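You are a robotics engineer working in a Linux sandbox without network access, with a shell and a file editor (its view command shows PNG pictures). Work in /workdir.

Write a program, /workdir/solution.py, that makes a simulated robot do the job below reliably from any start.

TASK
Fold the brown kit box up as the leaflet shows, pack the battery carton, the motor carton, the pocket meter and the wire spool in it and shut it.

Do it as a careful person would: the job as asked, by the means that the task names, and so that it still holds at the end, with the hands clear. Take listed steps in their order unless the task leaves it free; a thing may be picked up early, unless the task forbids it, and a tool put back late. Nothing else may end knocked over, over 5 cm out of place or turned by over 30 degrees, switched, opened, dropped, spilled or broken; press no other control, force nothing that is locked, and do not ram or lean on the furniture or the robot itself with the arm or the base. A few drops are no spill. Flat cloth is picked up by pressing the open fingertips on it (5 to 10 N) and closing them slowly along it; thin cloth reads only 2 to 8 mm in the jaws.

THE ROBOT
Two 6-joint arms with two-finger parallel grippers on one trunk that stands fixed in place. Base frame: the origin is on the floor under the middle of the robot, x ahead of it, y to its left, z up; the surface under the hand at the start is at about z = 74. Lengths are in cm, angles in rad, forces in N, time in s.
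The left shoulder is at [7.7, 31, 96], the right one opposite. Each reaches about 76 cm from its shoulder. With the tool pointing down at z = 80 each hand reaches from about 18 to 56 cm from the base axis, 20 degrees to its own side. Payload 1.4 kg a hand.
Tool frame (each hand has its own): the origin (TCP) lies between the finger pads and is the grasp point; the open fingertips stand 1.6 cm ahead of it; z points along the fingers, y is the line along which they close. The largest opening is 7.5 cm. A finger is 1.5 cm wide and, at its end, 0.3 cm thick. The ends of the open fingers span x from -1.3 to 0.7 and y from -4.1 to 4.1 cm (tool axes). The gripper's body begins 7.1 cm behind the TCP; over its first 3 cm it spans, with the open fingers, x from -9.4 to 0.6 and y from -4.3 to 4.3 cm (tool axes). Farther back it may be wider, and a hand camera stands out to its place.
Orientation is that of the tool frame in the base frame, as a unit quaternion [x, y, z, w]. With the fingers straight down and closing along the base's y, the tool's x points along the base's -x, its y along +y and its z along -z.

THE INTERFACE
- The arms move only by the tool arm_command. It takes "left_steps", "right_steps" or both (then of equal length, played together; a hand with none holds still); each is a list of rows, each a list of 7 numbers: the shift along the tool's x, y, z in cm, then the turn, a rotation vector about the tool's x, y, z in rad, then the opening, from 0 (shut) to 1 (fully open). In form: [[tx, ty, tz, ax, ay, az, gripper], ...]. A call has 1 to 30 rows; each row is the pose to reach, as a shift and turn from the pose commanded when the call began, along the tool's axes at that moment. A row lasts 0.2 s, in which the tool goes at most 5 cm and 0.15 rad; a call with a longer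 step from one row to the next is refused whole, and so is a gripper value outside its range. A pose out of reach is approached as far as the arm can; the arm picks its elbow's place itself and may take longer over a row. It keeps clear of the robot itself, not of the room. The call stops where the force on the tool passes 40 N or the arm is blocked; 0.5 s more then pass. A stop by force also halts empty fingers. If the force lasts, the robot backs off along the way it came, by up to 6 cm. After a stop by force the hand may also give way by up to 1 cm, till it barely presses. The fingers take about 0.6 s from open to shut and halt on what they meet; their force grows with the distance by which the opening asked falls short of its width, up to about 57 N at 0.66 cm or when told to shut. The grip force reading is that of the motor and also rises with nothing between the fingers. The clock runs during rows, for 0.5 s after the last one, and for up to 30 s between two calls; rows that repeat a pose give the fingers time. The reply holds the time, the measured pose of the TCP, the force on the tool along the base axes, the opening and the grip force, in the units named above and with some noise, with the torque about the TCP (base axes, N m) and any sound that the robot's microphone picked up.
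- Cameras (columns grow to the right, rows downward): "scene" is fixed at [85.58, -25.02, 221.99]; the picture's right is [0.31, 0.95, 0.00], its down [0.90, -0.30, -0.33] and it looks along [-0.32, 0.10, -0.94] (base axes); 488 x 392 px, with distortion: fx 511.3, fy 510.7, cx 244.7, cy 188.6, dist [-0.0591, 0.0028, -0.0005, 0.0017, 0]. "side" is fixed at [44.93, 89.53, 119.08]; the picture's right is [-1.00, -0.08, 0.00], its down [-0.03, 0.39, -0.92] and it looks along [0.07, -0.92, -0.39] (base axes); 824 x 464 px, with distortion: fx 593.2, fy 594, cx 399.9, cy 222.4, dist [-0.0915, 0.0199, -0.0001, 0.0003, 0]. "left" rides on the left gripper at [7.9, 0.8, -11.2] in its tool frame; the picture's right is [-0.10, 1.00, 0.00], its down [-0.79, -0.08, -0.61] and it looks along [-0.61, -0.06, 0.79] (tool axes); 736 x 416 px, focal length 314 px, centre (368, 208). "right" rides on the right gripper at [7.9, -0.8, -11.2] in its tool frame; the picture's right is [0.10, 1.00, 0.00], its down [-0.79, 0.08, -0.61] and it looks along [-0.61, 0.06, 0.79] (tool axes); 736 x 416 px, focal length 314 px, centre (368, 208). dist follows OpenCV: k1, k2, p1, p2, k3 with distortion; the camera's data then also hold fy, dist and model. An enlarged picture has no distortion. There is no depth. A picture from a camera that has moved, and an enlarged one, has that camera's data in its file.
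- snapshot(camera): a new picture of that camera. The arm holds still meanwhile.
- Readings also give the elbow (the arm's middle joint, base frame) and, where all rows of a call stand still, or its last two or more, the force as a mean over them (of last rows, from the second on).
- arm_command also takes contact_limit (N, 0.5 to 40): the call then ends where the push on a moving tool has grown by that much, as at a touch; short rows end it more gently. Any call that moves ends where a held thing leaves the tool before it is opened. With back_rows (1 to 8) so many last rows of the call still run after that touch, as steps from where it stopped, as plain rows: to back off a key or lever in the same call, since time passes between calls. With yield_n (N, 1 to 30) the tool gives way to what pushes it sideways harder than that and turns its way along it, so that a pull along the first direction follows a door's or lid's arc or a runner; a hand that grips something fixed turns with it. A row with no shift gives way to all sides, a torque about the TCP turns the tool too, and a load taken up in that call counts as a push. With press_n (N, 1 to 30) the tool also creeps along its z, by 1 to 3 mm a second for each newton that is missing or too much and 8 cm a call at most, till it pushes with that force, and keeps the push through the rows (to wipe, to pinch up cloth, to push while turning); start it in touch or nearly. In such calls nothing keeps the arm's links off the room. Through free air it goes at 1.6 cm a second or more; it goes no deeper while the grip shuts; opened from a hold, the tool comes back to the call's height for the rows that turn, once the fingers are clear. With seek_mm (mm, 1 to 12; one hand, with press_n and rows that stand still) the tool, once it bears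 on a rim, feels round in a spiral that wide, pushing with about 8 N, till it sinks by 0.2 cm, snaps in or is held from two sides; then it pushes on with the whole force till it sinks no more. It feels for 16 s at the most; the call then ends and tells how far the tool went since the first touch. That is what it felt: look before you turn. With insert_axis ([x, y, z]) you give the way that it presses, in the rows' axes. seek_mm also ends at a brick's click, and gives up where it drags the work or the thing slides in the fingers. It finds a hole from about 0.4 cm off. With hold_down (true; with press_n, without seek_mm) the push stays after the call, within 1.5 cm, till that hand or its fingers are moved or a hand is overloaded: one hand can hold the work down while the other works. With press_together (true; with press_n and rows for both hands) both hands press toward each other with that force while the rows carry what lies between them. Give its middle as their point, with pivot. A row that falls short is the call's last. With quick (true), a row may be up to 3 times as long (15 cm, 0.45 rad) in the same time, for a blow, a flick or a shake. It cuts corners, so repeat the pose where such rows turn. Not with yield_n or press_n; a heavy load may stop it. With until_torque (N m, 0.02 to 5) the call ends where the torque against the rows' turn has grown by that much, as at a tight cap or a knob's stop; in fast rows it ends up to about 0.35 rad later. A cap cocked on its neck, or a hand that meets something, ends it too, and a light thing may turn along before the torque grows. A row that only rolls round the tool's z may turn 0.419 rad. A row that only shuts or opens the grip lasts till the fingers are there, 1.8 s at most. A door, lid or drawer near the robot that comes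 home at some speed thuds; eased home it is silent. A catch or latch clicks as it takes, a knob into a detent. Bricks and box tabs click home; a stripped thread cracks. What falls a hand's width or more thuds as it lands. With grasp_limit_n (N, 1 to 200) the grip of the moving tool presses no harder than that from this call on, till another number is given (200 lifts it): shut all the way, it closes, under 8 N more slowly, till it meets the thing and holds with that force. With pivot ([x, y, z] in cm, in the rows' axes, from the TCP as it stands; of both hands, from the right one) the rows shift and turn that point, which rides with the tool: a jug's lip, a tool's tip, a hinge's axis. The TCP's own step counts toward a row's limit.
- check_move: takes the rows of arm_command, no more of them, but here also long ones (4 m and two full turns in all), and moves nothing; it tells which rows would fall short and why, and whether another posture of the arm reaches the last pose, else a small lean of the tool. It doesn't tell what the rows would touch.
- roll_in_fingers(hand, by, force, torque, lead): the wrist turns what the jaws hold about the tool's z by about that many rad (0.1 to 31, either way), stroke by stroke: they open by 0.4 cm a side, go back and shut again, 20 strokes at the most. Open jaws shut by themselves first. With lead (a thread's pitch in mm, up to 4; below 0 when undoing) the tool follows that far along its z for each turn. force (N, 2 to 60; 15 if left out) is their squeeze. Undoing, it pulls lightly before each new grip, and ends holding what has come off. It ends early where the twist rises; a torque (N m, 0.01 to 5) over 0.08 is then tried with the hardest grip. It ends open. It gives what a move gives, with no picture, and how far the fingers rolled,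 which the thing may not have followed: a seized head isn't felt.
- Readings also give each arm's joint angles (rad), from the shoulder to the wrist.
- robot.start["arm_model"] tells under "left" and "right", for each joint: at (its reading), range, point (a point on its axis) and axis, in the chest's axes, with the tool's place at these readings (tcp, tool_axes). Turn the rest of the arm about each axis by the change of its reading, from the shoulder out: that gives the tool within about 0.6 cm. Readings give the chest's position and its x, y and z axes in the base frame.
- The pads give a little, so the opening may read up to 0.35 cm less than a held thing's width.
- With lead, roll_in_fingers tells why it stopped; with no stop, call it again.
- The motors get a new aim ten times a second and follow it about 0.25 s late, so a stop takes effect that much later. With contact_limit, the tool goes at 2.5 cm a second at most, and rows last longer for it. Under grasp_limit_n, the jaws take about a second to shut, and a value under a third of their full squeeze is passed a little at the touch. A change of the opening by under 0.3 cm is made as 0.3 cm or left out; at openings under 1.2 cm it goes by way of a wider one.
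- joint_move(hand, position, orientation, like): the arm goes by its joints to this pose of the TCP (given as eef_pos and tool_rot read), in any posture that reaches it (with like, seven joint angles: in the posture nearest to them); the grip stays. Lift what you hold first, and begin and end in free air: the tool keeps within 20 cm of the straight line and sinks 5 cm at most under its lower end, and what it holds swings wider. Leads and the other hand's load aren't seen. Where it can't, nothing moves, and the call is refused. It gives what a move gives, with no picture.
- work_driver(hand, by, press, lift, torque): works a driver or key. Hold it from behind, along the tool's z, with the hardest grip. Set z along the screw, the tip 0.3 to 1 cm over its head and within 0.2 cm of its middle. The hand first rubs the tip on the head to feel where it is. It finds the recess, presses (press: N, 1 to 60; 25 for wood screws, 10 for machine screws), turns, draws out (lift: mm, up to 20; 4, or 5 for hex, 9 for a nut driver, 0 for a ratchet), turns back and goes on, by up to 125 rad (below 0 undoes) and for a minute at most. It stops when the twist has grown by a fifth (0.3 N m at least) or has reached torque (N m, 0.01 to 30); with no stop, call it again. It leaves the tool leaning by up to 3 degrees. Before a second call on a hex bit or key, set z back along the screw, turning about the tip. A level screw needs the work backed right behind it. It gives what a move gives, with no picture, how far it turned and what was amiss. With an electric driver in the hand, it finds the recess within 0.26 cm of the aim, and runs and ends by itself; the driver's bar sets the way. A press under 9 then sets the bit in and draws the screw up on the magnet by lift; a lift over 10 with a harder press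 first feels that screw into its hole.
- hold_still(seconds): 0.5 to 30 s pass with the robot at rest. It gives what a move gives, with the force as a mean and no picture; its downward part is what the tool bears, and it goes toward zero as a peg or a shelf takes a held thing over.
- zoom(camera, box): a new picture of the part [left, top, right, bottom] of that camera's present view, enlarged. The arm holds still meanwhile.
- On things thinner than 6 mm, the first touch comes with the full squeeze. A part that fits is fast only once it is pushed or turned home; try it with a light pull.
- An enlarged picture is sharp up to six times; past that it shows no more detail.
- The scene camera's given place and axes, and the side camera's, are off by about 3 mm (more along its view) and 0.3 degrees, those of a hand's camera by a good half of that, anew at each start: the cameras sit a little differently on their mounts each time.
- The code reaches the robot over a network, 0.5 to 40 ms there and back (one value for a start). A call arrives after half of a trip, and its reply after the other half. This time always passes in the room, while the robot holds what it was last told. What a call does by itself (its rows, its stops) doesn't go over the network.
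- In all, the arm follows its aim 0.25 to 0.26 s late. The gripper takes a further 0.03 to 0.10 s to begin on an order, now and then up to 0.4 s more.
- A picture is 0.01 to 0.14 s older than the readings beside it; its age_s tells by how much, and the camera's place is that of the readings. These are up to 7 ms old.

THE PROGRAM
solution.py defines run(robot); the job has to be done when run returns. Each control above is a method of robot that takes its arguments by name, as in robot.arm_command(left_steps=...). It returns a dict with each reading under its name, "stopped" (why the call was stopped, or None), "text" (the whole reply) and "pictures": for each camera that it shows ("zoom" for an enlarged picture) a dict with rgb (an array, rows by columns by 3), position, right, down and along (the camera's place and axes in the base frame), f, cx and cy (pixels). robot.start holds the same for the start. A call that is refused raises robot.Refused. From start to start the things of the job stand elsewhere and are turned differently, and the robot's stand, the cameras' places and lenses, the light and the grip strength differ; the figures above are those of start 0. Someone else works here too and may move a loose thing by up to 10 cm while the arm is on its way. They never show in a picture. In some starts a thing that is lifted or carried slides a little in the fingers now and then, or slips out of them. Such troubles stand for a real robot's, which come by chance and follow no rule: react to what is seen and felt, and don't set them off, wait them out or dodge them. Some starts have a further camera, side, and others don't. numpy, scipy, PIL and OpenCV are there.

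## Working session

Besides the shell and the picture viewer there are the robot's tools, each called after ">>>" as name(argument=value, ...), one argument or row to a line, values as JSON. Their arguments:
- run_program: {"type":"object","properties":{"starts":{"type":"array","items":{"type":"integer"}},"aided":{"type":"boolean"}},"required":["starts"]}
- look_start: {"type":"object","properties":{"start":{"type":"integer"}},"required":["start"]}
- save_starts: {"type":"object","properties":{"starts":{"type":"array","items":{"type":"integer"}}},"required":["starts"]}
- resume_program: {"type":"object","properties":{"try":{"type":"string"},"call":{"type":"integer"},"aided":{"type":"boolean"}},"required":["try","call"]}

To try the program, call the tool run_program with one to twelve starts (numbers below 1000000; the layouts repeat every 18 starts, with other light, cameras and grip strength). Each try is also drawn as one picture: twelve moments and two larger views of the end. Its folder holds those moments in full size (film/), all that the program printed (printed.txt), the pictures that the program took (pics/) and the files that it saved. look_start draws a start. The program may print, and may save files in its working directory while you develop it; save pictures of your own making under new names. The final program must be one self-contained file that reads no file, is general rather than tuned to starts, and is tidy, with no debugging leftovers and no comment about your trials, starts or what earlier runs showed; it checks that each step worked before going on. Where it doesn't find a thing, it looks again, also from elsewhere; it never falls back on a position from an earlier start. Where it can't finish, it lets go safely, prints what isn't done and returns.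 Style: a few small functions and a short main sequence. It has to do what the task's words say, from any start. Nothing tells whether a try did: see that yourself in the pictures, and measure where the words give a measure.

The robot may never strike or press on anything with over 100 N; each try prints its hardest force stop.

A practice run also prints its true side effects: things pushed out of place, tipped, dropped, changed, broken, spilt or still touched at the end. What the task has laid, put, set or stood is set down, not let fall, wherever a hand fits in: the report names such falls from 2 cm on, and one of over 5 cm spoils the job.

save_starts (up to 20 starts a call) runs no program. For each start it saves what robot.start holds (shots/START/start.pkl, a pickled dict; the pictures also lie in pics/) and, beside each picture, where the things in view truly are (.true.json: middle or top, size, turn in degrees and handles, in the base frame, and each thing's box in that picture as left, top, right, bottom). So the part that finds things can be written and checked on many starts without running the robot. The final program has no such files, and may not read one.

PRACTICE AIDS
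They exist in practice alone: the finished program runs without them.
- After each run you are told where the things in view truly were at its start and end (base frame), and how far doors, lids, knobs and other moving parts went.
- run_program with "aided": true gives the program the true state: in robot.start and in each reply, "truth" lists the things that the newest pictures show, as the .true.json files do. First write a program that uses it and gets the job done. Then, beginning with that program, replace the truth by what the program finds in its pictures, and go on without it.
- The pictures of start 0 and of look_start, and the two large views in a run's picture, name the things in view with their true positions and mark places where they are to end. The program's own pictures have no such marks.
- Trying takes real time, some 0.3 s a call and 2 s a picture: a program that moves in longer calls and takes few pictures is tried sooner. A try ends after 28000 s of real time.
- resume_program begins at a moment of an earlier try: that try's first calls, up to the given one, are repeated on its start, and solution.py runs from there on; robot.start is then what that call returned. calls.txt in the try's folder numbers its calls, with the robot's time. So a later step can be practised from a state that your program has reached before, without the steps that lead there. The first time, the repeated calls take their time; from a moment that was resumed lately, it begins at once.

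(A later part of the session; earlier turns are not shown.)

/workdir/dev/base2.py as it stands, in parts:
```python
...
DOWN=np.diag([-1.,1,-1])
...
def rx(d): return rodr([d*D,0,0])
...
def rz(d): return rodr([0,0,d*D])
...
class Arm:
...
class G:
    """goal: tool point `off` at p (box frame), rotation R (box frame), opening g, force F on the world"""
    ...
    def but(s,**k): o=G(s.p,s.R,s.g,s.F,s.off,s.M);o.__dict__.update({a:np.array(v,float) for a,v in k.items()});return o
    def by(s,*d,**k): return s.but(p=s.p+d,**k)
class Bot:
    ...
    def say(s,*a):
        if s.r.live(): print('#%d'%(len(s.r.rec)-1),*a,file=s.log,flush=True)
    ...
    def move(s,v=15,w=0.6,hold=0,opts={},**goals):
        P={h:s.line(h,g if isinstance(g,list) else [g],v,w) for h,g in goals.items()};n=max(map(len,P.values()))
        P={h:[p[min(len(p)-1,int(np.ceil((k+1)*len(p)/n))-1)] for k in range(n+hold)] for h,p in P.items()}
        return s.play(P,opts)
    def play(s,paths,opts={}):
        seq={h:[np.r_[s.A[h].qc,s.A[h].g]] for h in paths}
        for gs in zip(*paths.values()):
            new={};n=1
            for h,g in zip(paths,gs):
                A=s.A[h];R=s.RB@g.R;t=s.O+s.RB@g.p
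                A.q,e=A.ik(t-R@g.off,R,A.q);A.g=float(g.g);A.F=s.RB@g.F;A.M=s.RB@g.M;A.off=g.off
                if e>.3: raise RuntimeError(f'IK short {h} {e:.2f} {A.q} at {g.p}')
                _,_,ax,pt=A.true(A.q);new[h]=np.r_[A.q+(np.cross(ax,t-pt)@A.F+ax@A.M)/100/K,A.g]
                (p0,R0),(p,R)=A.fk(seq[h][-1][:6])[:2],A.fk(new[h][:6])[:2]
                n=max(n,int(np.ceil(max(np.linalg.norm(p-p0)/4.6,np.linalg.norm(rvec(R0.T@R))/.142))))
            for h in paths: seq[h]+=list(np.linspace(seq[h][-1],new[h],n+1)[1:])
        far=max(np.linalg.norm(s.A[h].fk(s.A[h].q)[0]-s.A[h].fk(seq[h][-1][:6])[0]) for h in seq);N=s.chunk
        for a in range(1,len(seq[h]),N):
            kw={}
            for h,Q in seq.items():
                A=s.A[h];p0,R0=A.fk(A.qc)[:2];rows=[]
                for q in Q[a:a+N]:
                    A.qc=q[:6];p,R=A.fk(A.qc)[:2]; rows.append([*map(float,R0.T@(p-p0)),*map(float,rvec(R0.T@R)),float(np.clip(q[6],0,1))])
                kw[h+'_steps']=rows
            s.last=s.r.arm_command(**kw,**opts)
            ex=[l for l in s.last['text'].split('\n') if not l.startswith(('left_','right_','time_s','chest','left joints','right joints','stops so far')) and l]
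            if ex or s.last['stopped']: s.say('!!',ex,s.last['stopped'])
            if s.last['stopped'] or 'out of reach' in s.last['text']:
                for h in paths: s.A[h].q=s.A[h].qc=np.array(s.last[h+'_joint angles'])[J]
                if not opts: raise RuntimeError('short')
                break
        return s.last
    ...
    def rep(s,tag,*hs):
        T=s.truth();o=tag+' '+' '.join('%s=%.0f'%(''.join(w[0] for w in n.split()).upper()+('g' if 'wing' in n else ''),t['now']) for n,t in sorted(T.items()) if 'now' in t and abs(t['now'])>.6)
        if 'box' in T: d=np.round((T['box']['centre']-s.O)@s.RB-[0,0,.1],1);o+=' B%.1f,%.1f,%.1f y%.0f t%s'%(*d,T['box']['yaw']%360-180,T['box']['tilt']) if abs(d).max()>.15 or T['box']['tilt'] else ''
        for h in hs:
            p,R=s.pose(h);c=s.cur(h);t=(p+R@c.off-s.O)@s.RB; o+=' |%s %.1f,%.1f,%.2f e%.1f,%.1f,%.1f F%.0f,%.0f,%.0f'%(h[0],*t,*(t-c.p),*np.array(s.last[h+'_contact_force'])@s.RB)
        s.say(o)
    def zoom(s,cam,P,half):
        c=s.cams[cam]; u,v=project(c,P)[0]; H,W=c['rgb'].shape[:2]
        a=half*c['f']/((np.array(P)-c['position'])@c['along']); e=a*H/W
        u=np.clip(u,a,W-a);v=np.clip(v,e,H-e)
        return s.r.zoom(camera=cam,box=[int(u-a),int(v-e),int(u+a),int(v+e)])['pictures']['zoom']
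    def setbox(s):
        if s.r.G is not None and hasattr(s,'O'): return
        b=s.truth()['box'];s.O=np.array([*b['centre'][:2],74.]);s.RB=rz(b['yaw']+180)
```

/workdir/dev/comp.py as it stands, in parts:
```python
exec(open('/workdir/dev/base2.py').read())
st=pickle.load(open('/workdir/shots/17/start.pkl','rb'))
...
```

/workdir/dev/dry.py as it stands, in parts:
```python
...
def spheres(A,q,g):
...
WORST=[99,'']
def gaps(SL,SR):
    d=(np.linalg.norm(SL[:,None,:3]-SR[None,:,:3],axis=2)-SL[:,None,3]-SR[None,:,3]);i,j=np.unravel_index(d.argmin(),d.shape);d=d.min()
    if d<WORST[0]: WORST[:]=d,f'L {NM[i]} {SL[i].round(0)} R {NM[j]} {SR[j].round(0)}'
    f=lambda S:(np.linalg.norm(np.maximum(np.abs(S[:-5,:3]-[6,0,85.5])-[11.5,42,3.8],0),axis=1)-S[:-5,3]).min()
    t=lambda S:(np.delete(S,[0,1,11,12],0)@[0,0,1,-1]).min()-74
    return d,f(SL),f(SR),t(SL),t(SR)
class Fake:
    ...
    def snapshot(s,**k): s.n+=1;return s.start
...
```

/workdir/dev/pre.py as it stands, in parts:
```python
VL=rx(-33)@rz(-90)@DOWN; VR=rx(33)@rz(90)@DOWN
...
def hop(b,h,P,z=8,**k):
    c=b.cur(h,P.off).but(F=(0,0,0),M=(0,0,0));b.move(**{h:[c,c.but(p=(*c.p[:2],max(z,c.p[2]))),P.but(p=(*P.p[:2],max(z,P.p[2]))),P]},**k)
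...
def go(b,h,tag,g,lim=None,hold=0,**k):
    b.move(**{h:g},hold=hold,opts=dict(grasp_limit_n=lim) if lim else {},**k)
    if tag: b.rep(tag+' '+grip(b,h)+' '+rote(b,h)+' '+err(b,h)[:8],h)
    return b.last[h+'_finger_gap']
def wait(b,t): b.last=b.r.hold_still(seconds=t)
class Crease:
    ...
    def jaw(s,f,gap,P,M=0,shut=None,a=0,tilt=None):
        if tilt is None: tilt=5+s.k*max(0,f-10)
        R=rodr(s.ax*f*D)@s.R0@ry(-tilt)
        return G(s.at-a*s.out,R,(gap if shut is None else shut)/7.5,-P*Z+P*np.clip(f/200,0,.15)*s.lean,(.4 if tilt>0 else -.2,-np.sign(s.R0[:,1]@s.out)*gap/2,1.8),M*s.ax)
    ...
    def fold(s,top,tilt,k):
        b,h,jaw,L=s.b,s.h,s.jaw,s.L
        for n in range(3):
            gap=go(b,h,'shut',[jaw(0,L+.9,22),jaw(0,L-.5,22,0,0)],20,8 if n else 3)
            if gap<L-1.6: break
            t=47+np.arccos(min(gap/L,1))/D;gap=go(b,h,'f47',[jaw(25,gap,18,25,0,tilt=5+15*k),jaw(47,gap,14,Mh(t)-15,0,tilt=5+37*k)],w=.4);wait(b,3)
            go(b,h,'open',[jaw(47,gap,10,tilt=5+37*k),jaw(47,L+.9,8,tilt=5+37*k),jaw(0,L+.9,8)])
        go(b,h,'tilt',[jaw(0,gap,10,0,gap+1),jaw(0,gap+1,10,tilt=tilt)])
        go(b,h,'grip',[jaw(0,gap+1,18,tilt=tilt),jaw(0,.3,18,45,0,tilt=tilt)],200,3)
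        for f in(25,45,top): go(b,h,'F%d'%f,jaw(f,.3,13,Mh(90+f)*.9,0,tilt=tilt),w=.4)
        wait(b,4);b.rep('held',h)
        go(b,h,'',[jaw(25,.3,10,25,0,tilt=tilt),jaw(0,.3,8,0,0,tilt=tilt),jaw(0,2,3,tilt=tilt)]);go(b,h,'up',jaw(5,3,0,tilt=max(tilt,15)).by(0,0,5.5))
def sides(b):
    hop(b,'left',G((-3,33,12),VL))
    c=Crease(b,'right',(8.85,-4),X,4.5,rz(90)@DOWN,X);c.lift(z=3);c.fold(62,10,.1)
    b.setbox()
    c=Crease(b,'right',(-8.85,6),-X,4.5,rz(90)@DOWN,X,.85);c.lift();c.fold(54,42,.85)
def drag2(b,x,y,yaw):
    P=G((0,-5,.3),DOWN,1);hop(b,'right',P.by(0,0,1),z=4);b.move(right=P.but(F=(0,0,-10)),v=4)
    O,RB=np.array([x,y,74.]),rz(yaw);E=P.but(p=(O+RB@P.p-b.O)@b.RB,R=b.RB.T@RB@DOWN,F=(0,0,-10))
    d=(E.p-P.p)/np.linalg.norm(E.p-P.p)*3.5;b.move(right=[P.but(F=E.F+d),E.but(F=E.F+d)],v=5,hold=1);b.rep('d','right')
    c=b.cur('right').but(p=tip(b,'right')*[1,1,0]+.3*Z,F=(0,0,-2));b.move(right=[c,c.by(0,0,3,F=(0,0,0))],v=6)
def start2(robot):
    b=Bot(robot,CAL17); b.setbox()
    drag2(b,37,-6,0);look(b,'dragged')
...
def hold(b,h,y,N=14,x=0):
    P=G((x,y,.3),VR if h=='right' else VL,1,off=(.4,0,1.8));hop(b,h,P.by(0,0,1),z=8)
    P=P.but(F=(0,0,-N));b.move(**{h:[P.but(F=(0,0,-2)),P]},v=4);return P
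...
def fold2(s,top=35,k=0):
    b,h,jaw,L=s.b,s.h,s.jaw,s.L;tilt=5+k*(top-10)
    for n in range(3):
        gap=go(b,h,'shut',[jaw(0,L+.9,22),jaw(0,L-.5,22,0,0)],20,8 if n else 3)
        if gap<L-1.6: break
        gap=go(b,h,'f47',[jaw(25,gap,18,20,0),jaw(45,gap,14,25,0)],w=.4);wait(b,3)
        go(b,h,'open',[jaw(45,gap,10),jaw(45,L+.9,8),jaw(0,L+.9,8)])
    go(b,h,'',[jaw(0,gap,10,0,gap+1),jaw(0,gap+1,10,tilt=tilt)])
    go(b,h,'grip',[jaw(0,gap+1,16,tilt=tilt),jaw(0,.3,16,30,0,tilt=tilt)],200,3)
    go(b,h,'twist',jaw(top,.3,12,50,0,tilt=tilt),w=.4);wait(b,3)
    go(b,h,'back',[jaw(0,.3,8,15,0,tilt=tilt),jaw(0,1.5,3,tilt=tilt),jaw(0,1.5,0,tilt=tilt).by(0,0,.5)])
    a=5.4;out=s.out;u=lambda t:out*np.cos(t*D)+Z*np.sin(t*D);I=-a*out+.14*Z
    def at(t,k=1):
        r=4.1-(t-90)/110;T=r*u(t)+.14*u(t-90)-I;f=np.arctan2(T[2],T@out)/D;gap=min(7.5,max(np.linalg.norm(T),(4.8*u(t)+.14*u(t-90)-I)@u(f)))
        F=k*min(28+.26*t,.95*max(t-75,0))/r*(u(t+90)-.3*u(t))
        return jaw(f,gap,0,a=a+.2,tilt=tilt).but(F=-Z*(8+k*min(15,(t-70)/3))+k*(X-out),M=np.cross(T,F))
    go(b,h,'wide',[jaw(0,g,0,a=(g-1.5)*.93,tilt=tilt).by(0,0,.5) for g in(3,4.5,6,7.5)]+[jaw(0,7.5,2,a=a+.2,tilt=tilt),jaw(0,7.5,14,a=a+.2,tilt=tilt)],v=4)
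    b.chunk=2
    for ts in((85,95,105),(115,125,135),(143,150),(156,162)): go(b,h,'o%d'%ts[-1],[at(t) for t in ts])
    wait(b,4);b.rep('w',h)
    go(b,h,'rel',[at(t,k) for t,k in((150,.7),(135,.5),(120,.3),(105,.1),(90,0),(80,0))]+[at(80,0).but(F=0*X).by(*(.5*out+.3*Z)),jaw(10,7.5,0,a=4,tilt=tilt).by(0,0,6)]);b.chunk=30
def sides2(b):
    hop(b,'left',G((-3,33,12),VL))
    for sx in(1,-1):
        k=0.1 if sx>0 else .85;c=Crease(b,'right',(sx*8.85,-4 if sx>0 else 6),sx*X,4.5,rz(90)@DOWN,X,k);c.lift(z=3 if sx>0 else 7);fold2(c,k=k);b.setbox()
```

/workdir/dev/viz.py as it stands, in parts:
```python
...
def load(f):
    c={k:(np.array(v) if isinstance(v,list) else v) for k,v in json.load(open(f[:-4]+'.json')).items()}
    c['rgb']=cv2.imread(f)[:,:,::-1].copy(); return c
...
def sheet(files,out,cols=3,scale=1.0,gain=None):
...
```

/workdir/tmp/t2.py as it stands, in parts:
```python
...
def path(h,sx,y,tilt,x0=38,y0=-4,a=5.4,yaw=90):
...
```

```bash
cd /workdir; python3 - <<'E'
s=open('dev/base2.py').read()
s=s.replace(";N=s.chunk\n",";N=s.chunk\n        if far>9.3: s.say('FAR %.1f'%far)\n")
open('dev/base2.py','w').write(s)
s=open('dev/pre.py').read()
a=s.index("    a=5.4;out=s.out");e=s.index("def sides2")
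s=s[:a]+'''    go(b,h,'up',jaw(5,3,0,tilt=max(tilt,15)).by(0,0,5.5))
def flatten(b,sx,top=162):
    h='right';u=lambda t:np.array([sx*np.cos(t*D),0,np.sin(t*D)]);O=np.array([sx*8.65,-3.5,.14]);R=rx(20)@rz(90)@DOWN
    def at(t,k=1,out=0):
        r=3.9-(t-90)/140;F=k*min(28+.26*t,.95*max(t-70,0))/r*(u(t+90)-.35*u(t)*np.clip((t-90)/20,0,1))
        return G(O+r*u(t)+(.45+out)*u(t-90),R,0,F,(.3,0,1.8))
    hop(b,h,at(90,0,2.3),z=6.5);H=hold(b,'left',5,16,-sx*2)
    for ts in((90,100),(110,120),(130,140),(150,top)):
        gs=[at(t) for t in ts];b.move(right=gs,left=H,v=4);b.rep('s%d'%ts[-1],h)
    wait(b,4);b.rep('w',h)
    b.move(right=[at(140,.6),at(120,.3),at(100,0),at(90,0,1),at(90,0,1).by(0,0,3)],v=5);b.rep('rel')
    b.move(left=[H.but(F=0*X),H.by(0,3,8,F=0*X)])
'''+s[e:]
s=s.replace("fold2(c,k=k);b.setbox()","fold2(c,k=k);b.setbox();flatten(b,sx);hop(b,'left',G((-3,33,12),VL));b.setbox()")
open('dev/pre.py','w').write(s)
E
./mk j1 17 050 31; grep FAR tmp/log.txt | tr '\n' ' '
```

```text
L body [35. -4. 95.  2.] R wrist [31. -7. 98.  3.]
arm-arm min 0.8 at call 53; calls under: [53 61]
plateL min 7.8 at call 27; calls under: []
plateR min 2.2 at call 38; calls under: []
tableL min -1.9 at call 54; calls under: [27 28 29 30 31 33 34 54 55 56 57 58]
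tableR min -5.9 at call 13; calls under: [ 2  3 11 12 13 14 15 17 18 19 20 21]
#28 FAR 9.9 #29 FAR 10.7 
```

```bash
cd /workdir; sed -i "s/H=hold(b,'left',5,16,-sx\*2)/H=hold(b,'left',6,16,-sx*2)/; s/O=np.array(\[sx\*8.65,-3.5,.14\])/O=np.array([sx*8.65,-4,.14])/; s/F=k\*min(28+.26\*t,.95\*max(t-70,0))/F=k*min(22+.26*t,.85*max(t-72,0))/" dev/pre.py; ./mk j1 17 050 31; grep FAR tmp/log.txt | tr '\n' ' '
```

```text
L finger [33. -4. 94.  1.] R wrist [32. -7. 98.  3.]
arm-arm min 1.6 at call 53; calls under: []
plateL min 7.8 at call 27; calls under: []
plateR min 2.2 at call 38; calls under: []
tableL min -1.7 at call 54; calls under: [27 28 29 30 31 33 34 54 55 56 57 58]
tableR min -5.9 at call 13; calls under: [ 2  3 11 12 13 14 15 17 18 19 20 21]
#29 FAR 9.7 
```

>>> resume_program(
  try="050_start17",
  call=31,
  aided=true,
)

```text
start 17: the program ran to its end; ended at 182 s after 47 calls; force stops 0; side effects: none; picture: runs/053_start17/film.png
truly, at the start (base frame, cm): brown kit box middle [40.8, 5.0, 74.1], turned -178.0 degrees; battery carton middle [63.6, 24.4, 74.8], turned -121.0 degrees; brown kit box inside top [40.9, 4.9, 74.3], turned -178.0 degrees; motor carton middle [29.4, 28.1, 75.1], turned -89.0 degrees; pocket meter middle [60.7, 7.6, 75.0], turned 176.0 degrees; wire spool middle [37.8, 31.6, 75.0], turned 59.0 degrees; brown kit box right back ear middle [30.1, -6.8, 74.1], turned to 0.0 degrees (shut 90.0, open 0.0); brown kit box right side middle [29.8, 4.7, 74.1], turned to 0.0 degrees (shut 90.0, open 0.0); brown kit box right front ear middle [29.5, 16.5, 74.1], turned to -0.0 degrees (shut 90.0, open 0.0); brown kit box inner wall middle [40.4, 22.0, 74.1], turned to 0.0 degrees (shut 90.0, open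 0.0); brown kit box wall top middle [40.5, 19.3, 74.1], turned to -0.0 degrees (shut 90.0, open 0.0); brown kit box front wall middle [40.5, 16.6, 74.1], turned to -0.0 degrees (shut 90.0, open 0.0); brown kit box back wall middle [41.2, -6.5, 74.1], turned to -0.0 degrees (shut 90.0, open 0.0); brown kit box right lid wing middle [31.4, -18.2, 74.1], turned to 0.0 degrees (shut 90.0, open 0.0); brown kit box lid middle [41.5, -17.6, 74.1], turned to 0.0 degrees (shut 90.0, open 0.0); brown kit box left front ear middle [51.6, 17.1, 74.1], turned to -0.0 degrees (shut 90.0, open 0.0)
truly, at the end (base frame, cm): brown kit box middle [38.0, -2.6, 74.1], turned -180.0 degrees; battery carton middle [63.6, 24.4, 74.8], turned -121.0 degrees; brown kit box inside top [38.0, -2.7, 74.3], turned -180.0 degrees; motor carton middle [29.4, 28.1, 75.1], turned -89.0 degrees; pocket meter middle [60.7, 7.6, 75.0], turned 176.0 degrees; wire spool middle [37.8, 31.6, 75.0], turned 59.0 degrees; brown kit box lid flap middle [38.2, -35.8, 74.2], turned to 0.0 degrees (shut 90.0, open 0.0); brown kit box inner wall middle [37.9, 14.5, 74.2], turned to -0.0 degrees (shut 90.0, open 0.0); brown kit box right front ear middle [28.8, 9.1, 76.5], turned to -1.7 degrees (shut 90.0, open 0.0); brown kit box wall top middle [37.9, 11.8, 74.2], turned to -0.1 degrees (shut 90.0, open 0.0); brown kit box front wall middle [37.9, 9.0, 74.2], turned to 0.1 degrees (shut 90.0, open 0.0); brown kit box right lid wing middle [28.1, -25.6, 74.2], turned to 0.3 degrees (shut 90.0, open 0.0); brown kit box left front ear middle [48.0, 8.9, 76.5], turned to -29.1 degrees (shut 90.0, open 0.0); brown kit box lid middle [38.2, -25.2, 74.1], turned to 0.0 degrees (shut 90.0, open 0.0); brown kit box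 left lid wing middle [48.2, -25.4, 74.2], turned to 0.2 degrees (shut 90.0, open 0.0); brown kit box right side middle [28.9, -2.6, 76.5], turned to 79.9 degrees (shut 90.0, open 0.0)
truly, parts that move: brown kit box right back ear turns from 90 (shut) to 0 (open) degrees: 0 at the start, -13.6 to 0.9 on the way, -1.7 at the end; brown kit box right side turns from 90 (shut) to 0 (open) degrees: 0 at the start, 0 to 141.6 on the way, 79.9 at the end; brown kit box right front ear turns from 90 (shut) to 0 (open) degrees: -0 at the start, -13.6 to 1.5 on the way, -1.7 at the end; brown kit box inner wall turns from 90 (shut) to 0 (open) degrees: 0 at the start, 0 to 0 on the way, -0 at the end; brown kit box wall top turns from 90 (shut) to 0 (open) degrees: -0 at the start, -0.1 to -0 on the way, -0.1 at the end; brown kit box front wall turns from 90 (shut) to 0 (open) degrees: -0 at the start, -0 to 1 on the way, 0.1 at the end; brown kit box back wall turns from 90 (shut) to 0 (open) degrees: -0 at the start, -0 to 1 on the way, -0 at the end; brown kit box right lid wing turns from 90 (shut) to 0 (open) degrees: 0 at the start, 0 to 0.3 on the way, 0.3 at the end
```

```bash
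cd /workdir; ./L
```

```text
/workdir/runs/053_start17
#31 back gap1.49 f0.2 r-0.1,0.2,0.1 err 0.3  LS=72 B-0.3,0.1,0.1 y-1 t0 |r 8.7,-4.0,0.60 e-0.2,-0.0,-0.2 F-8,-6,0
#32 up gap3.04 f0.1 r-0.1,0.1,-0.0 err 0.3  LS=68 B-0.3,0.1,-0.0 y-1 t0 |r 8.7,-3.8,5.59 e-0.1,0.2,-0.2 F10,5,-1
#36 s100 LS=132 RBE=1 |r 6.0,-4.3,3.48 e-2.4,-0.3,-0.5 F-4,-4,4
#37 s120 LBE=-11 LFE=-11 LS=141 RBE=1 |r 5.3,-4.5,2.97 e-1.9,-0.5,-0.6 F9,3,7
#37 FAR 10.0
#38 s140 LBE=-27 LFE=-27 LS=147 RBE=1 |r 4.8,-4.6,2.40 e-1.4,-0.6,-0.4 F5,0,16
#39 s162 LBE=-50 LFE=-51 LS=153 RBE=1 |r 5.8,-4.5,1.83 e0.2,-0.5,0.2 F-1,-3,20
#40 w LBE=-58 LFE=-58 LS=154 RBE=1 |r 5.8,-4.5,1.67 e0.2,-0.5,0.1 F-0,-2,19
#41 rel LBE=-30 LFE=-30 LS=90
#47 close gap4.79 f12.0 r-1.4,0.1,0.6 err 3.8  LBE=-30 LFE=-29 LS=90 RBE=1 RS=1 B-0.7,0.2,0.1 y0 t0 |r -9.3,5.7,0.06 e-0.5,-0.3,-0.2 F-3,-0,15
#49 f20 gap4.49 f15.6 r-1.3,0.1,0.9 err 6.5  LBE=-30 LFE=-29 LS=90 RBE=1 RS=25 B-0.7,0.2,-0.0 y0 t0 |r -9.3,5.7,0.07 e-0.4,-0.3,-0.2 F-3,2,23
#50 top gap4.39 f15.9 r-1.1,-0.0,0.2 err 7.2  LBE=-30 LFE=-29 LS=90 RBE=1 RS=40 B-0.7,0.2,-0.0 y0 t0 |r -9.2,5.8,0.23 e-0.4,-0.2,-0.0 F-3,1,20
#52 open gap5.41 f0.0 r-0.2,1.2,-0.3 err 2.0  LBE=-29 LFE=-29 LS=90 RBE=1 RS=18 B-0.6,0.2,0.1 y0 t0 |r -9.3,5.8,0.15 e-0.5,-0.2,-0.1 F-3,-4,8
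#53 shut gap4.52 f16.8 r-1.1,0.9,0.1 err 5.7  LBE=-29 LFE=-29 LS=90 RBE=1 RS=18 B-0.6,0.2,0.1 y0 t0 |r -9.6,5.7,0.01 e-0.7,-0.3,-0.3 F-2,1,22
#54 f47 gap2.81 f9.4 r1.5,-0.8,-0.1 err 6.4  LBE=-29 LFE=-29 LS=90 RBE=1 RS=84 B-0.6,0.2,-0.0 y0 t0 |r -8.4,6.7,0.74 e0.4,0.7,0.5 F4,2,14
#56 open gap5.38 f0.9 r0.7,-1.4,-0.0 err 2.7  LBE=-29 LFE=-29 LS=90 RS=68 B-0.5,-0.0,-0.0 y-1 t0 |r -8.0,6.3,0.19 e0.8,0.3,-0.1 F-0,-5,7
#57 shut gap1.72 f2.7 r0.5,-3.4,0.4 err 6.8  LBE=-29 LFE=-29 LS=90 RFE=2 RS=80 B-0.7,0.1,-0.0 y0 t0 |r -7.3,6.2,0.11 e1.5,0.2,-0.2 F0,-3,19
#59 grip gap0.20 f53.7 r-0.5,-0.1,0.5 err 7.3  FW=1 LBE=-29 LFE=-29 LS=90 RFE=1 RS=90 B-0.5,-0.0,0.1 y-1 t0 |r -9.0,5.8,0.16 e-0.1,-0.2,-0.1 F-1,0,16
#60 twist gap0.23 f53.6 r0.0,-1.8,0.7 err 4.3  LBE=-29 LFE=-29 LS=90 RFE=1 RS=122 B-0.5,-0.0,-0.0 y-1 t0 |r -8.7,6.2,0.12 e0.2,0.2,-0.2 F-9,-3,14
#62 back gap1.49 f0.5 r0.3,0.4,0.2 err 0.2  LBE=-29 LFE=-29 LS=90 RFE=1 RS=74 B-0.4,-0.2,0.1 y-1 t0 |r -8.9,6.1,0.59 e-0.0,0.1,-0.2 F1,2,-3
#63 up gap3.04 f0.0 r-0.2,-0.1,0.2 err 0.3  LBE=-29 LFE=-29 LS=90 RFE=1 RS=68 B-0.5,-0.2,-0.0 y-1 t0 |r -9.0,6.1,5.62 e-0.2,0.1,-0.2 F1,0,-2
#67 s100 LBE=-29 LFE=-29 LS=90 RFE=1 RS=114 B0.2,-0.1,-0.0 y0 t0 |r -6.5,-3.7,4.30 e1.9,0.3,0.3 F-5,-1,1
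#68 s120 LBE=-29 LFE=-29 LS=90 RBE=-2 RFE=-2 RS=135 B0.3,-0.2,-0.0 y0 t0 |r -4.8,-3.9,3.55 e2.4,0.1,-0.0 F-6,-1,4
#69 s140 LBE=-29 LFE=-29 LS=90 RBE=-14 RFE=-14 RS=142 B0.3,-0.2,-0.0 y0 t0 |r -4.4,-4.0,3.10 e1.8,-0.0,0.3 F-5,-1,15
#70 s162 LBE=-29 LFE=-29 LS=90 RBE=-11 RFE=-12 RS=139 B0.3,-0.2,-0.0 y0 t0 |r -5.6,-3.6,2.42 e-0.0,0.4,0.8 F-4,-9,24
#71 w LBE=-29 LFE=-29 LS=90 RBE=-8 RFE=-8 RS=138 B0.3,-0.1,-0.0 y0 t0 |r -5.8,-3.4,2.39 e-0.2,0.6,0.8 F-4,-8,24
#72 rel LBE=-29 LFE=-29 LS=90 RBE=-2 RFE=-2 RS=80 B0.3,-0.1,-0.0 y0 t0
#77 sides LFE=-29 RFE=-2 RS=80
```

```bash
cd /workdir; ls runs/053*/film; sed -n '66,73p' runs/053*/calls.txt; python3 - <<'E'
import pickle,numpy as np
r=pickle.load(open('runs/053_start17/rec.pkl','rb'))
for i in (36,37,38,39,40,67,68,69,70,71):
    x=r[i];print(i,x['left_eef_pos'],x['left_contact_force'],x['right_eef_pos'],x['right_contact_force'],x['right_moment'])
E
```

```text
00_12s.png
01_28s.png
02_44s.png
03_63s.png
04_76s.png
05_87s.png
06_104s.png
07_117s.png
08_131s.png
09_159s.png
10_181s.png
11_182s.png
66 160.7 s arm_command
67 162.0 s arm_command
68 163.0 s arm_command
69 163.9 s arm_command
70 165.1 s arm_command
71 169.6 s hold_still
72 172.6 s arm_command
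73 174.5 s arm_command
36 [36.31, 3.1, 76.48] [-2.7, 2.0, 14.1] [44.19, -7.15, 79.07] [-4.3, -4.0, 3.5] [-0.02, -0.13, -0.05]
37 [36.31, 3.1, 76.48] [-2.5, 0.6, 14.2] [43.46, -7.32, 78.61] [9.3, 2.9, 7.0] [-0.14, -0.11, 0.01]
38 [36.31, 3.1, 76.47] [-2.4, 1.5, 15.4] [42.94, -7.44, 77.96] [4.6, 0.2, 15.6] [-0.05, -0.26, 0.04]
39 [36.32, 3.1, 76.46] [-1.7, 0.3, 15.1] [43.79, -7.34, 77.32] [-1.5, -2.8, 20.1] [0.68, 0.08, 0.03]
40 [36.32, 3.1, 76.46] [-3.0, 0.2, 15.0] [43.82, -7.35, 77.17] [-0.3, -2.4, 19.1] [0.77, 0.14, -0.01]
67 [40.02, 2.94, 76.39] [-1.5, 1.1, 15.4] [30.97, -6.57, 79.73] [-5.4, -1.0, 0.9] [0.0, 0.15, -0.05]
68 [40.06, 2.93, 76.39] [-1.6, 0.9, 14.3] [32.63, -6.81, 78.91] [-5.8, -1.0, 4.0] [0.06, -0.02, -0.04]
69 [40.06, 2.96, 76.4] [-2.4, 1.4, 15.2] [32.95, -6.86, 78.46] [-5.0, -0.9, 15.1] [0.26, -0.17, 0.02]
70 [40.09, 3.0, 76.37] [-2.6, 1.5, 14.4] [31.94, -6.49, 77.85] [-4.6, -8.5, 24.4] [1.74, -0.87, -0.06]
71 [40.1, 3.01, 76.37] [-1.8, 1.6, 15.3] [31.85, -6.34, 77.84] [-3.9, -8.1, 23.7] [1.89, -0.76, -0.12]
```

```bash
cd /workdir; python3 - <<'E'
import pickle,numpy as np
r=pickle.load(open('runs/053_start17/rec.pkl','rb'))
print(np.round(r[0]['arm_model']['right']['range'],2).tolist())
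for i in (38,39,40,68,69,70,71):
    x=r[i];print(i,x['right_joint angles'],x['right_tool_rot'])
E
```

```text
[[-2.58, 3.02], [-1.54, 2.06], [0.0, 0.0], [0.03, 3.05], [-1.54, 1.54], [0.03, 3.11], [-2.06, 2.06]]
38 [0.503, 0.819, 0.0, 1.471, 0.777, 1.23, -1.031] [-0.688, 0.705, 0.154, 0.08]
39 [0.496, 0.806, 0.0, 1.525, 0.674, 1.234, -1.037] [-0.69, 0.701, 0.144, 0.109]
40 [0.494, 0.81, 0.0, 1.525, 0.67, 1.229, -1.037] [-0.69, 0.701, 0.146, 0.11]
68 [0.702, 0.431, 0.0, 2.108, 0.34, 1.346, -0.84] [-0.697, 0.697, 0.102, 0.136]
69 [0.684, 0.461, 0.0, 2.08, 0.36, 1.321, -0.864] [0.699, -0.694, -0.112, -0.129]
70 [0.67, 0.49, 0.0, 2.066, 0.386, 1.236, -0.867] [-0.694, 0.694, 0.156, 0.114]
71 [0.668, 0.492, 0.0, 2.066, 0.384, 1.22, -0.864] [-0.691, 0.694, 0.163, 0.114]
```

View /workdir/runs/053_start17/film/10_181s.png

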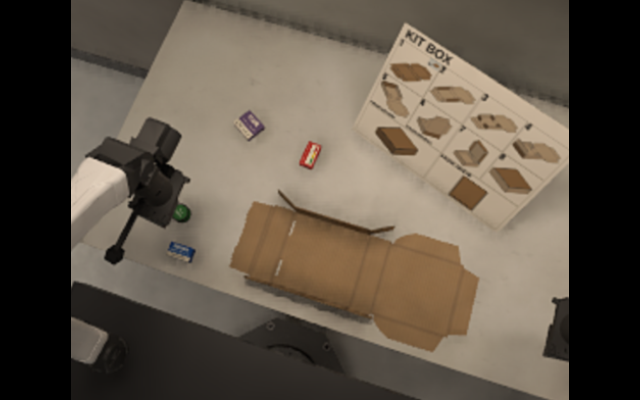

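```bash
cd /workdir; cat > solution.py <<'E'
def run(robot):
    robot.zoom(camera='side',box=[300,80,660,290]);robot.snapshot(camera='right');robot.snapshot(camera='left');robot.zoom(camera='scene',box=[140,100,380,290])
E
```

```text
(no output)
```

>>> resume_program(
  try="053_start17",
  call=70,
  aided=true,
)

```text
start 17: the program ran to its end; ended at 165 s after 4 calls; force stops 0; side effects: kit box is still touched; kit box right side is still touched; picture: runs/054_start17/film.png
truly, at the start (base frame, cm): brown kit box middle [40.8, 5.0, 74.1], turned -178.0 degrees; battery carton middle [63.6, 24.4, 74.8], turned -121.0 degrees; brown kit box inside top [40.9, 4.9, 74.3], turned -178.0 degrees; motor carton middle [29.4, 28.1, 75.1], turned -89.0 degrees; pocket meter middle [60.7, 7.6, 75.0], turned 176.0 degrees; wire spool middle [37.8, 31.6, 75.0], turned 59.0 degrees; brown kit box right back ear middle [30.1, -6.8, 74.1], turned to 0.0 degrees (shut 90.0, open 0.0); brown kit box right side middle [29.8, 4.7, 74.1], turned to 0.0 degrees (shut 90.0, open 0.0); brown kit box right front ear middle [29.5, 16.5, 74.1], turned to -0.0 degrees (shut 90.0, open 0.0); brown kit box inner wall middle [40.4, 22.0, 74.1], turned to 0.0 degrees (shut 90.0, open 0.0); brown kit box wall top middle [40.5, 19.3, 74.1], turned to -0.0 degrees (shut 90.0, open 0.0); brown kit box front wall middle [40.5, 16.6, 74.1], turned to -0.0 degrees (shut 90.0, open 0.0); brown kit box back wall middle [41.2, -6.5, 74.1], turned to -0.0 degrees (shut 90.0, open 0.0); brown kit box right lid wing middle [31.4, -18.2, 74.1], turned to 0.0 degrees (shut 90.0, open 0.0); brown kit box lid middle [41.5, -17.6, 74.1], turned to 0.0 degrees (shut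 90.0, open 0.0); brown kit box left front ear middle [51.6, 17.1, 74.1], turned to -0.0 degrees (shut 90.0, open 0.0)
truly, at the end (base frame, cm): brown kit box middle [38.0, -2.6, 74.1], turned -180.0 degrees; battery carton middle [63.6, 24.4, 74.8], turned -121.0 degrees; brown kit box inside top [38.0, -2.7, 74.3], turned -180.0 degrees; motor carton middle [29.4, 28.1, 75.1], turned -89.0 degrees; pocket meter middle [60.7, 7.6, 75.0], turned 176.0 degrees; wire spool middle [37.8, 31.6, 75.0], turned 59.0 degrees; brown kit box right side middle [31.2, -2.6, 75.8], turned to 138.5 degrees (shut 90.0, open 0.0); brown kit box front wall middle [37.9, 9.0, 74.1], turned to 0.1 degrees (shut 90.0, open 0.0); brown kit box wall top middle [37.9, 11.8, 74.2], turned to -0.1 degrees (shut 90.0, open 0.0); brown kit box right back ear middle [30.9, -14.1, 76.1], turned to -10.2 degrees (shut 90.0, open 0.0); brown kit box left front ear middle [48.0, 8.9, 76.5], turned to -29.1 degrees (shut 90.0, open 0.0); brown kit box left side middle [46.7, -2.5, 76.6], turned to 89.7 degrees (shut 90.0, open 0.0); brown kit box right front ear middle [30.7, 9.1, 76.1], turned to -10.3 degrees (shut 90.0, open 0.0); brown kit box inner wall middle [37.9, 14.5, 74.2], turned to -0.0 degrees (shut 90.0, open 0.0); brown kit box back wall middle [38.1, -14.1, 74.1], turned to 0.1 degrees (shut 90.0, open 0.0); brown kit box left back ear middle [48.1, -13.7, 76.5], turned to -29.4 degrees (shut 90.0, open 0.0)
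truly, parts that move: brown kit box right back ear turns from 90 (shut) to 0 (open) degrees: 0 at the start, -13.6 to 0.9 on the way, -10.2 at the end; brown kit box right side turns from 90 (shut) to 0 (open) degrees: 0 at the start, 0 to 141.6 on the way, 138.5 at the end; brown kit box right front ear turns from 90 (shut) to 0 (open) degrees: -0 at the start, -13.6 to 1.5 on the way, -10.3 at the end; brown kit box inner wall turns from 90 (shut) to 0 (open) degrees: 0 at the start, 0 to 0 on the way, -0 at the end; brown kit box wall top turns from 90 (shut) to 0 (open) degrees: -0 at the start, -0.1 to -0 on the way, -0.1 at the end; brown kit box front wall turns from 90 (shut) to 0 (open) degrees: -0 at the start, -0 to 1 on the way, 0.1 at the end; brown kit box back wall turns from 90 (shut) to 0 (open) degrees: -0 at the start, -0 to 0.1 on the way, 0.1 at the end; brown kit box right lid wing turns from 90 (shut) to 0 (open) degrees: 0 at the start, 0 to 0.3 on the way, 0.3 at the end
```

```bash
cd /workdir; python3 - <<'E'
import sys;sys.path.insert(0,'dev')
from viz import *
f=sorted(glob.glob('runs/054*/pics/*.png'));print(f)
sheet(f[-4:],'tmp/a.png',2,.9,.7)
E
```

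```text
['runs/054_start17/pics/097_zoom.png', 'runs/054_start17/pics/098_right.png', 'runs/054_start17/pics/099_left.png', 'runs/054_start17/pics/100_zoom.png']
```

View /workdir/tmp/a.png

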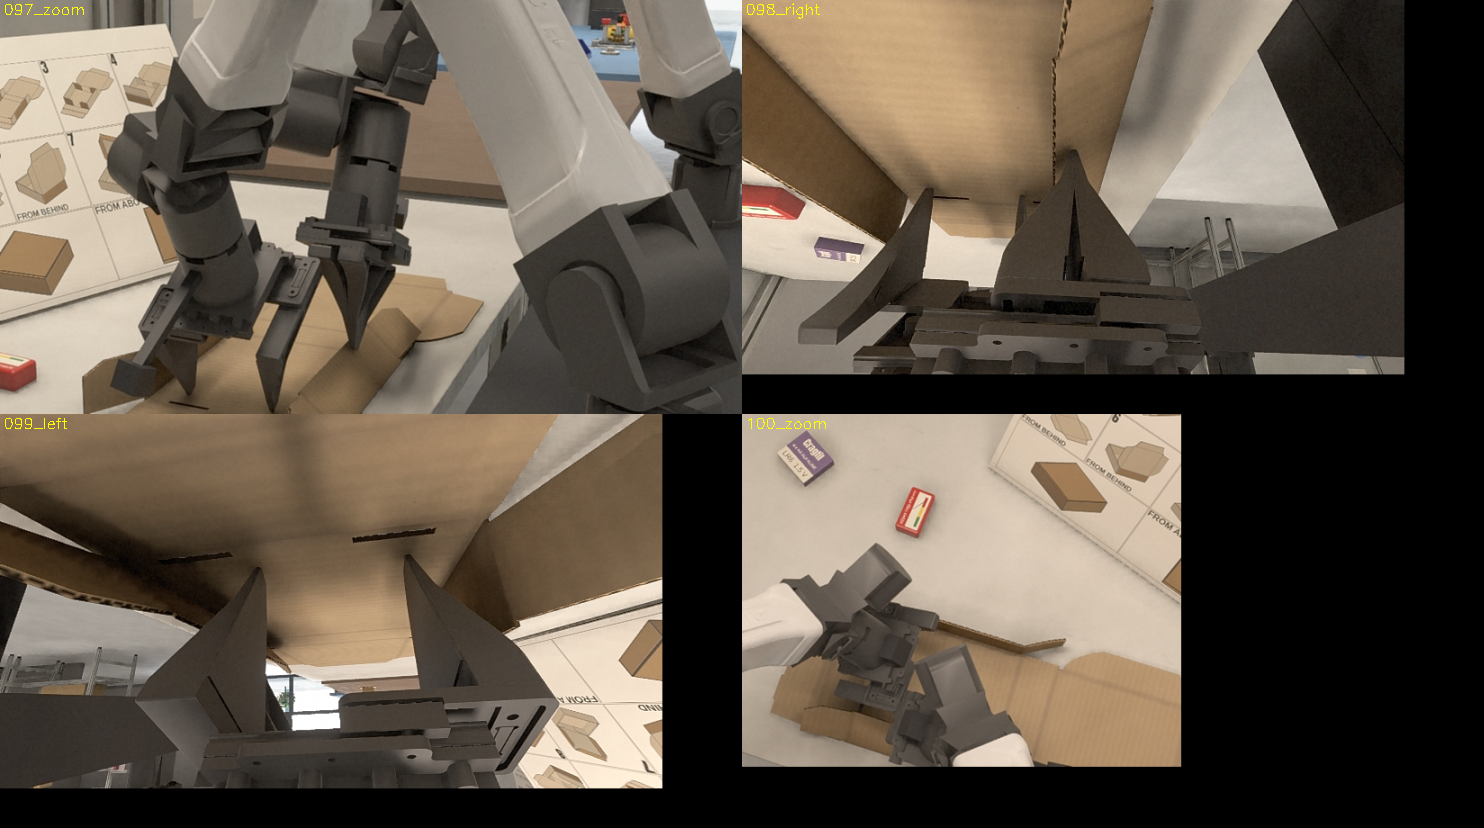

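```bash
cd /workdir; cat > tmp/t3.py <<'E'
import sys;sys.path.insert(0,'dev')
exec(open('dev/base2.py').read())
import dry
r=pickle.load(open('runs/053_start17/rec.pkl','rb'))
A={h:Arm(r[0]['arm_model'],h,np.zeros((4,6))) for h in('left','right')}
for i in (38,39,40,68,69,70):
    dry.WORST[0]=99
    print(i,np.round(dry.gaps(*[dry.spheres(A[h],np.array(r[i][h+'_joint angles'])[J],r[i][h+'_finger_gap']/7.5) for h in A]),1),dry.WORST[1], r[i]['left_joint angles'],r[i]['left_moment'])
E
python3 tmp/t3.py
```

```text
38 [-0.  11.5 20.9  2.9  4.8] L finger [40. -1. 87.  1.] R body [41. -2. 88.  2.] [0.635, 0.574, 0.0, 2.065, 0.11, 1.134, -0.998] [0.06, -0.25, 0.02]
39 [-0.  11.5 20.8  2.9  4.2] L finger [40. -1. 87.  1.] R body [42. -3. 88.  2.] [0.635, 0.574, 0.0, 2.065, 0.11, 1.136, -0.997] [-0.14, -0.29, 0.11]
40 [-0.  11.5 20.7  2.9  4.1] L finger [40. -1. 87.  1.] R body [42. -3. 88.  2.] [0.635, 0.574, 0.0, 2.065, 0.11, 1.136, -0.997] [-0.13, -0.33, 0.07]
68 [ 0.  15.2 10.2  2.8  5.8] L finger [34. -0. 86.  1.] R finger [33. -1. 88.  1.] [0.586, 0.661, 0.0, 1.902, 0.206, 1.126, -1.045] [-0.02, -0.21, 0.03]
69 [-0.4 15.2 10.8  2.8  5.4] L finger [34. -0. 86.  1.] R finger [34. -1. 87.  1.] [0.586, 0.661, 0.0, 1.902, 0.204, 1.126, -1.045] [0.09, -0.35, 0.08]
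70 [-0.6 15.2 10.5  2.8  4.8] L finger [34.  0. 85.  1.] R finger [33. -1. 87.  1.] [0.586, 0.661, 0.0, 1.902, 0.206, 1.129, -1.056] [-0.1, -0.64, 0.08]
```

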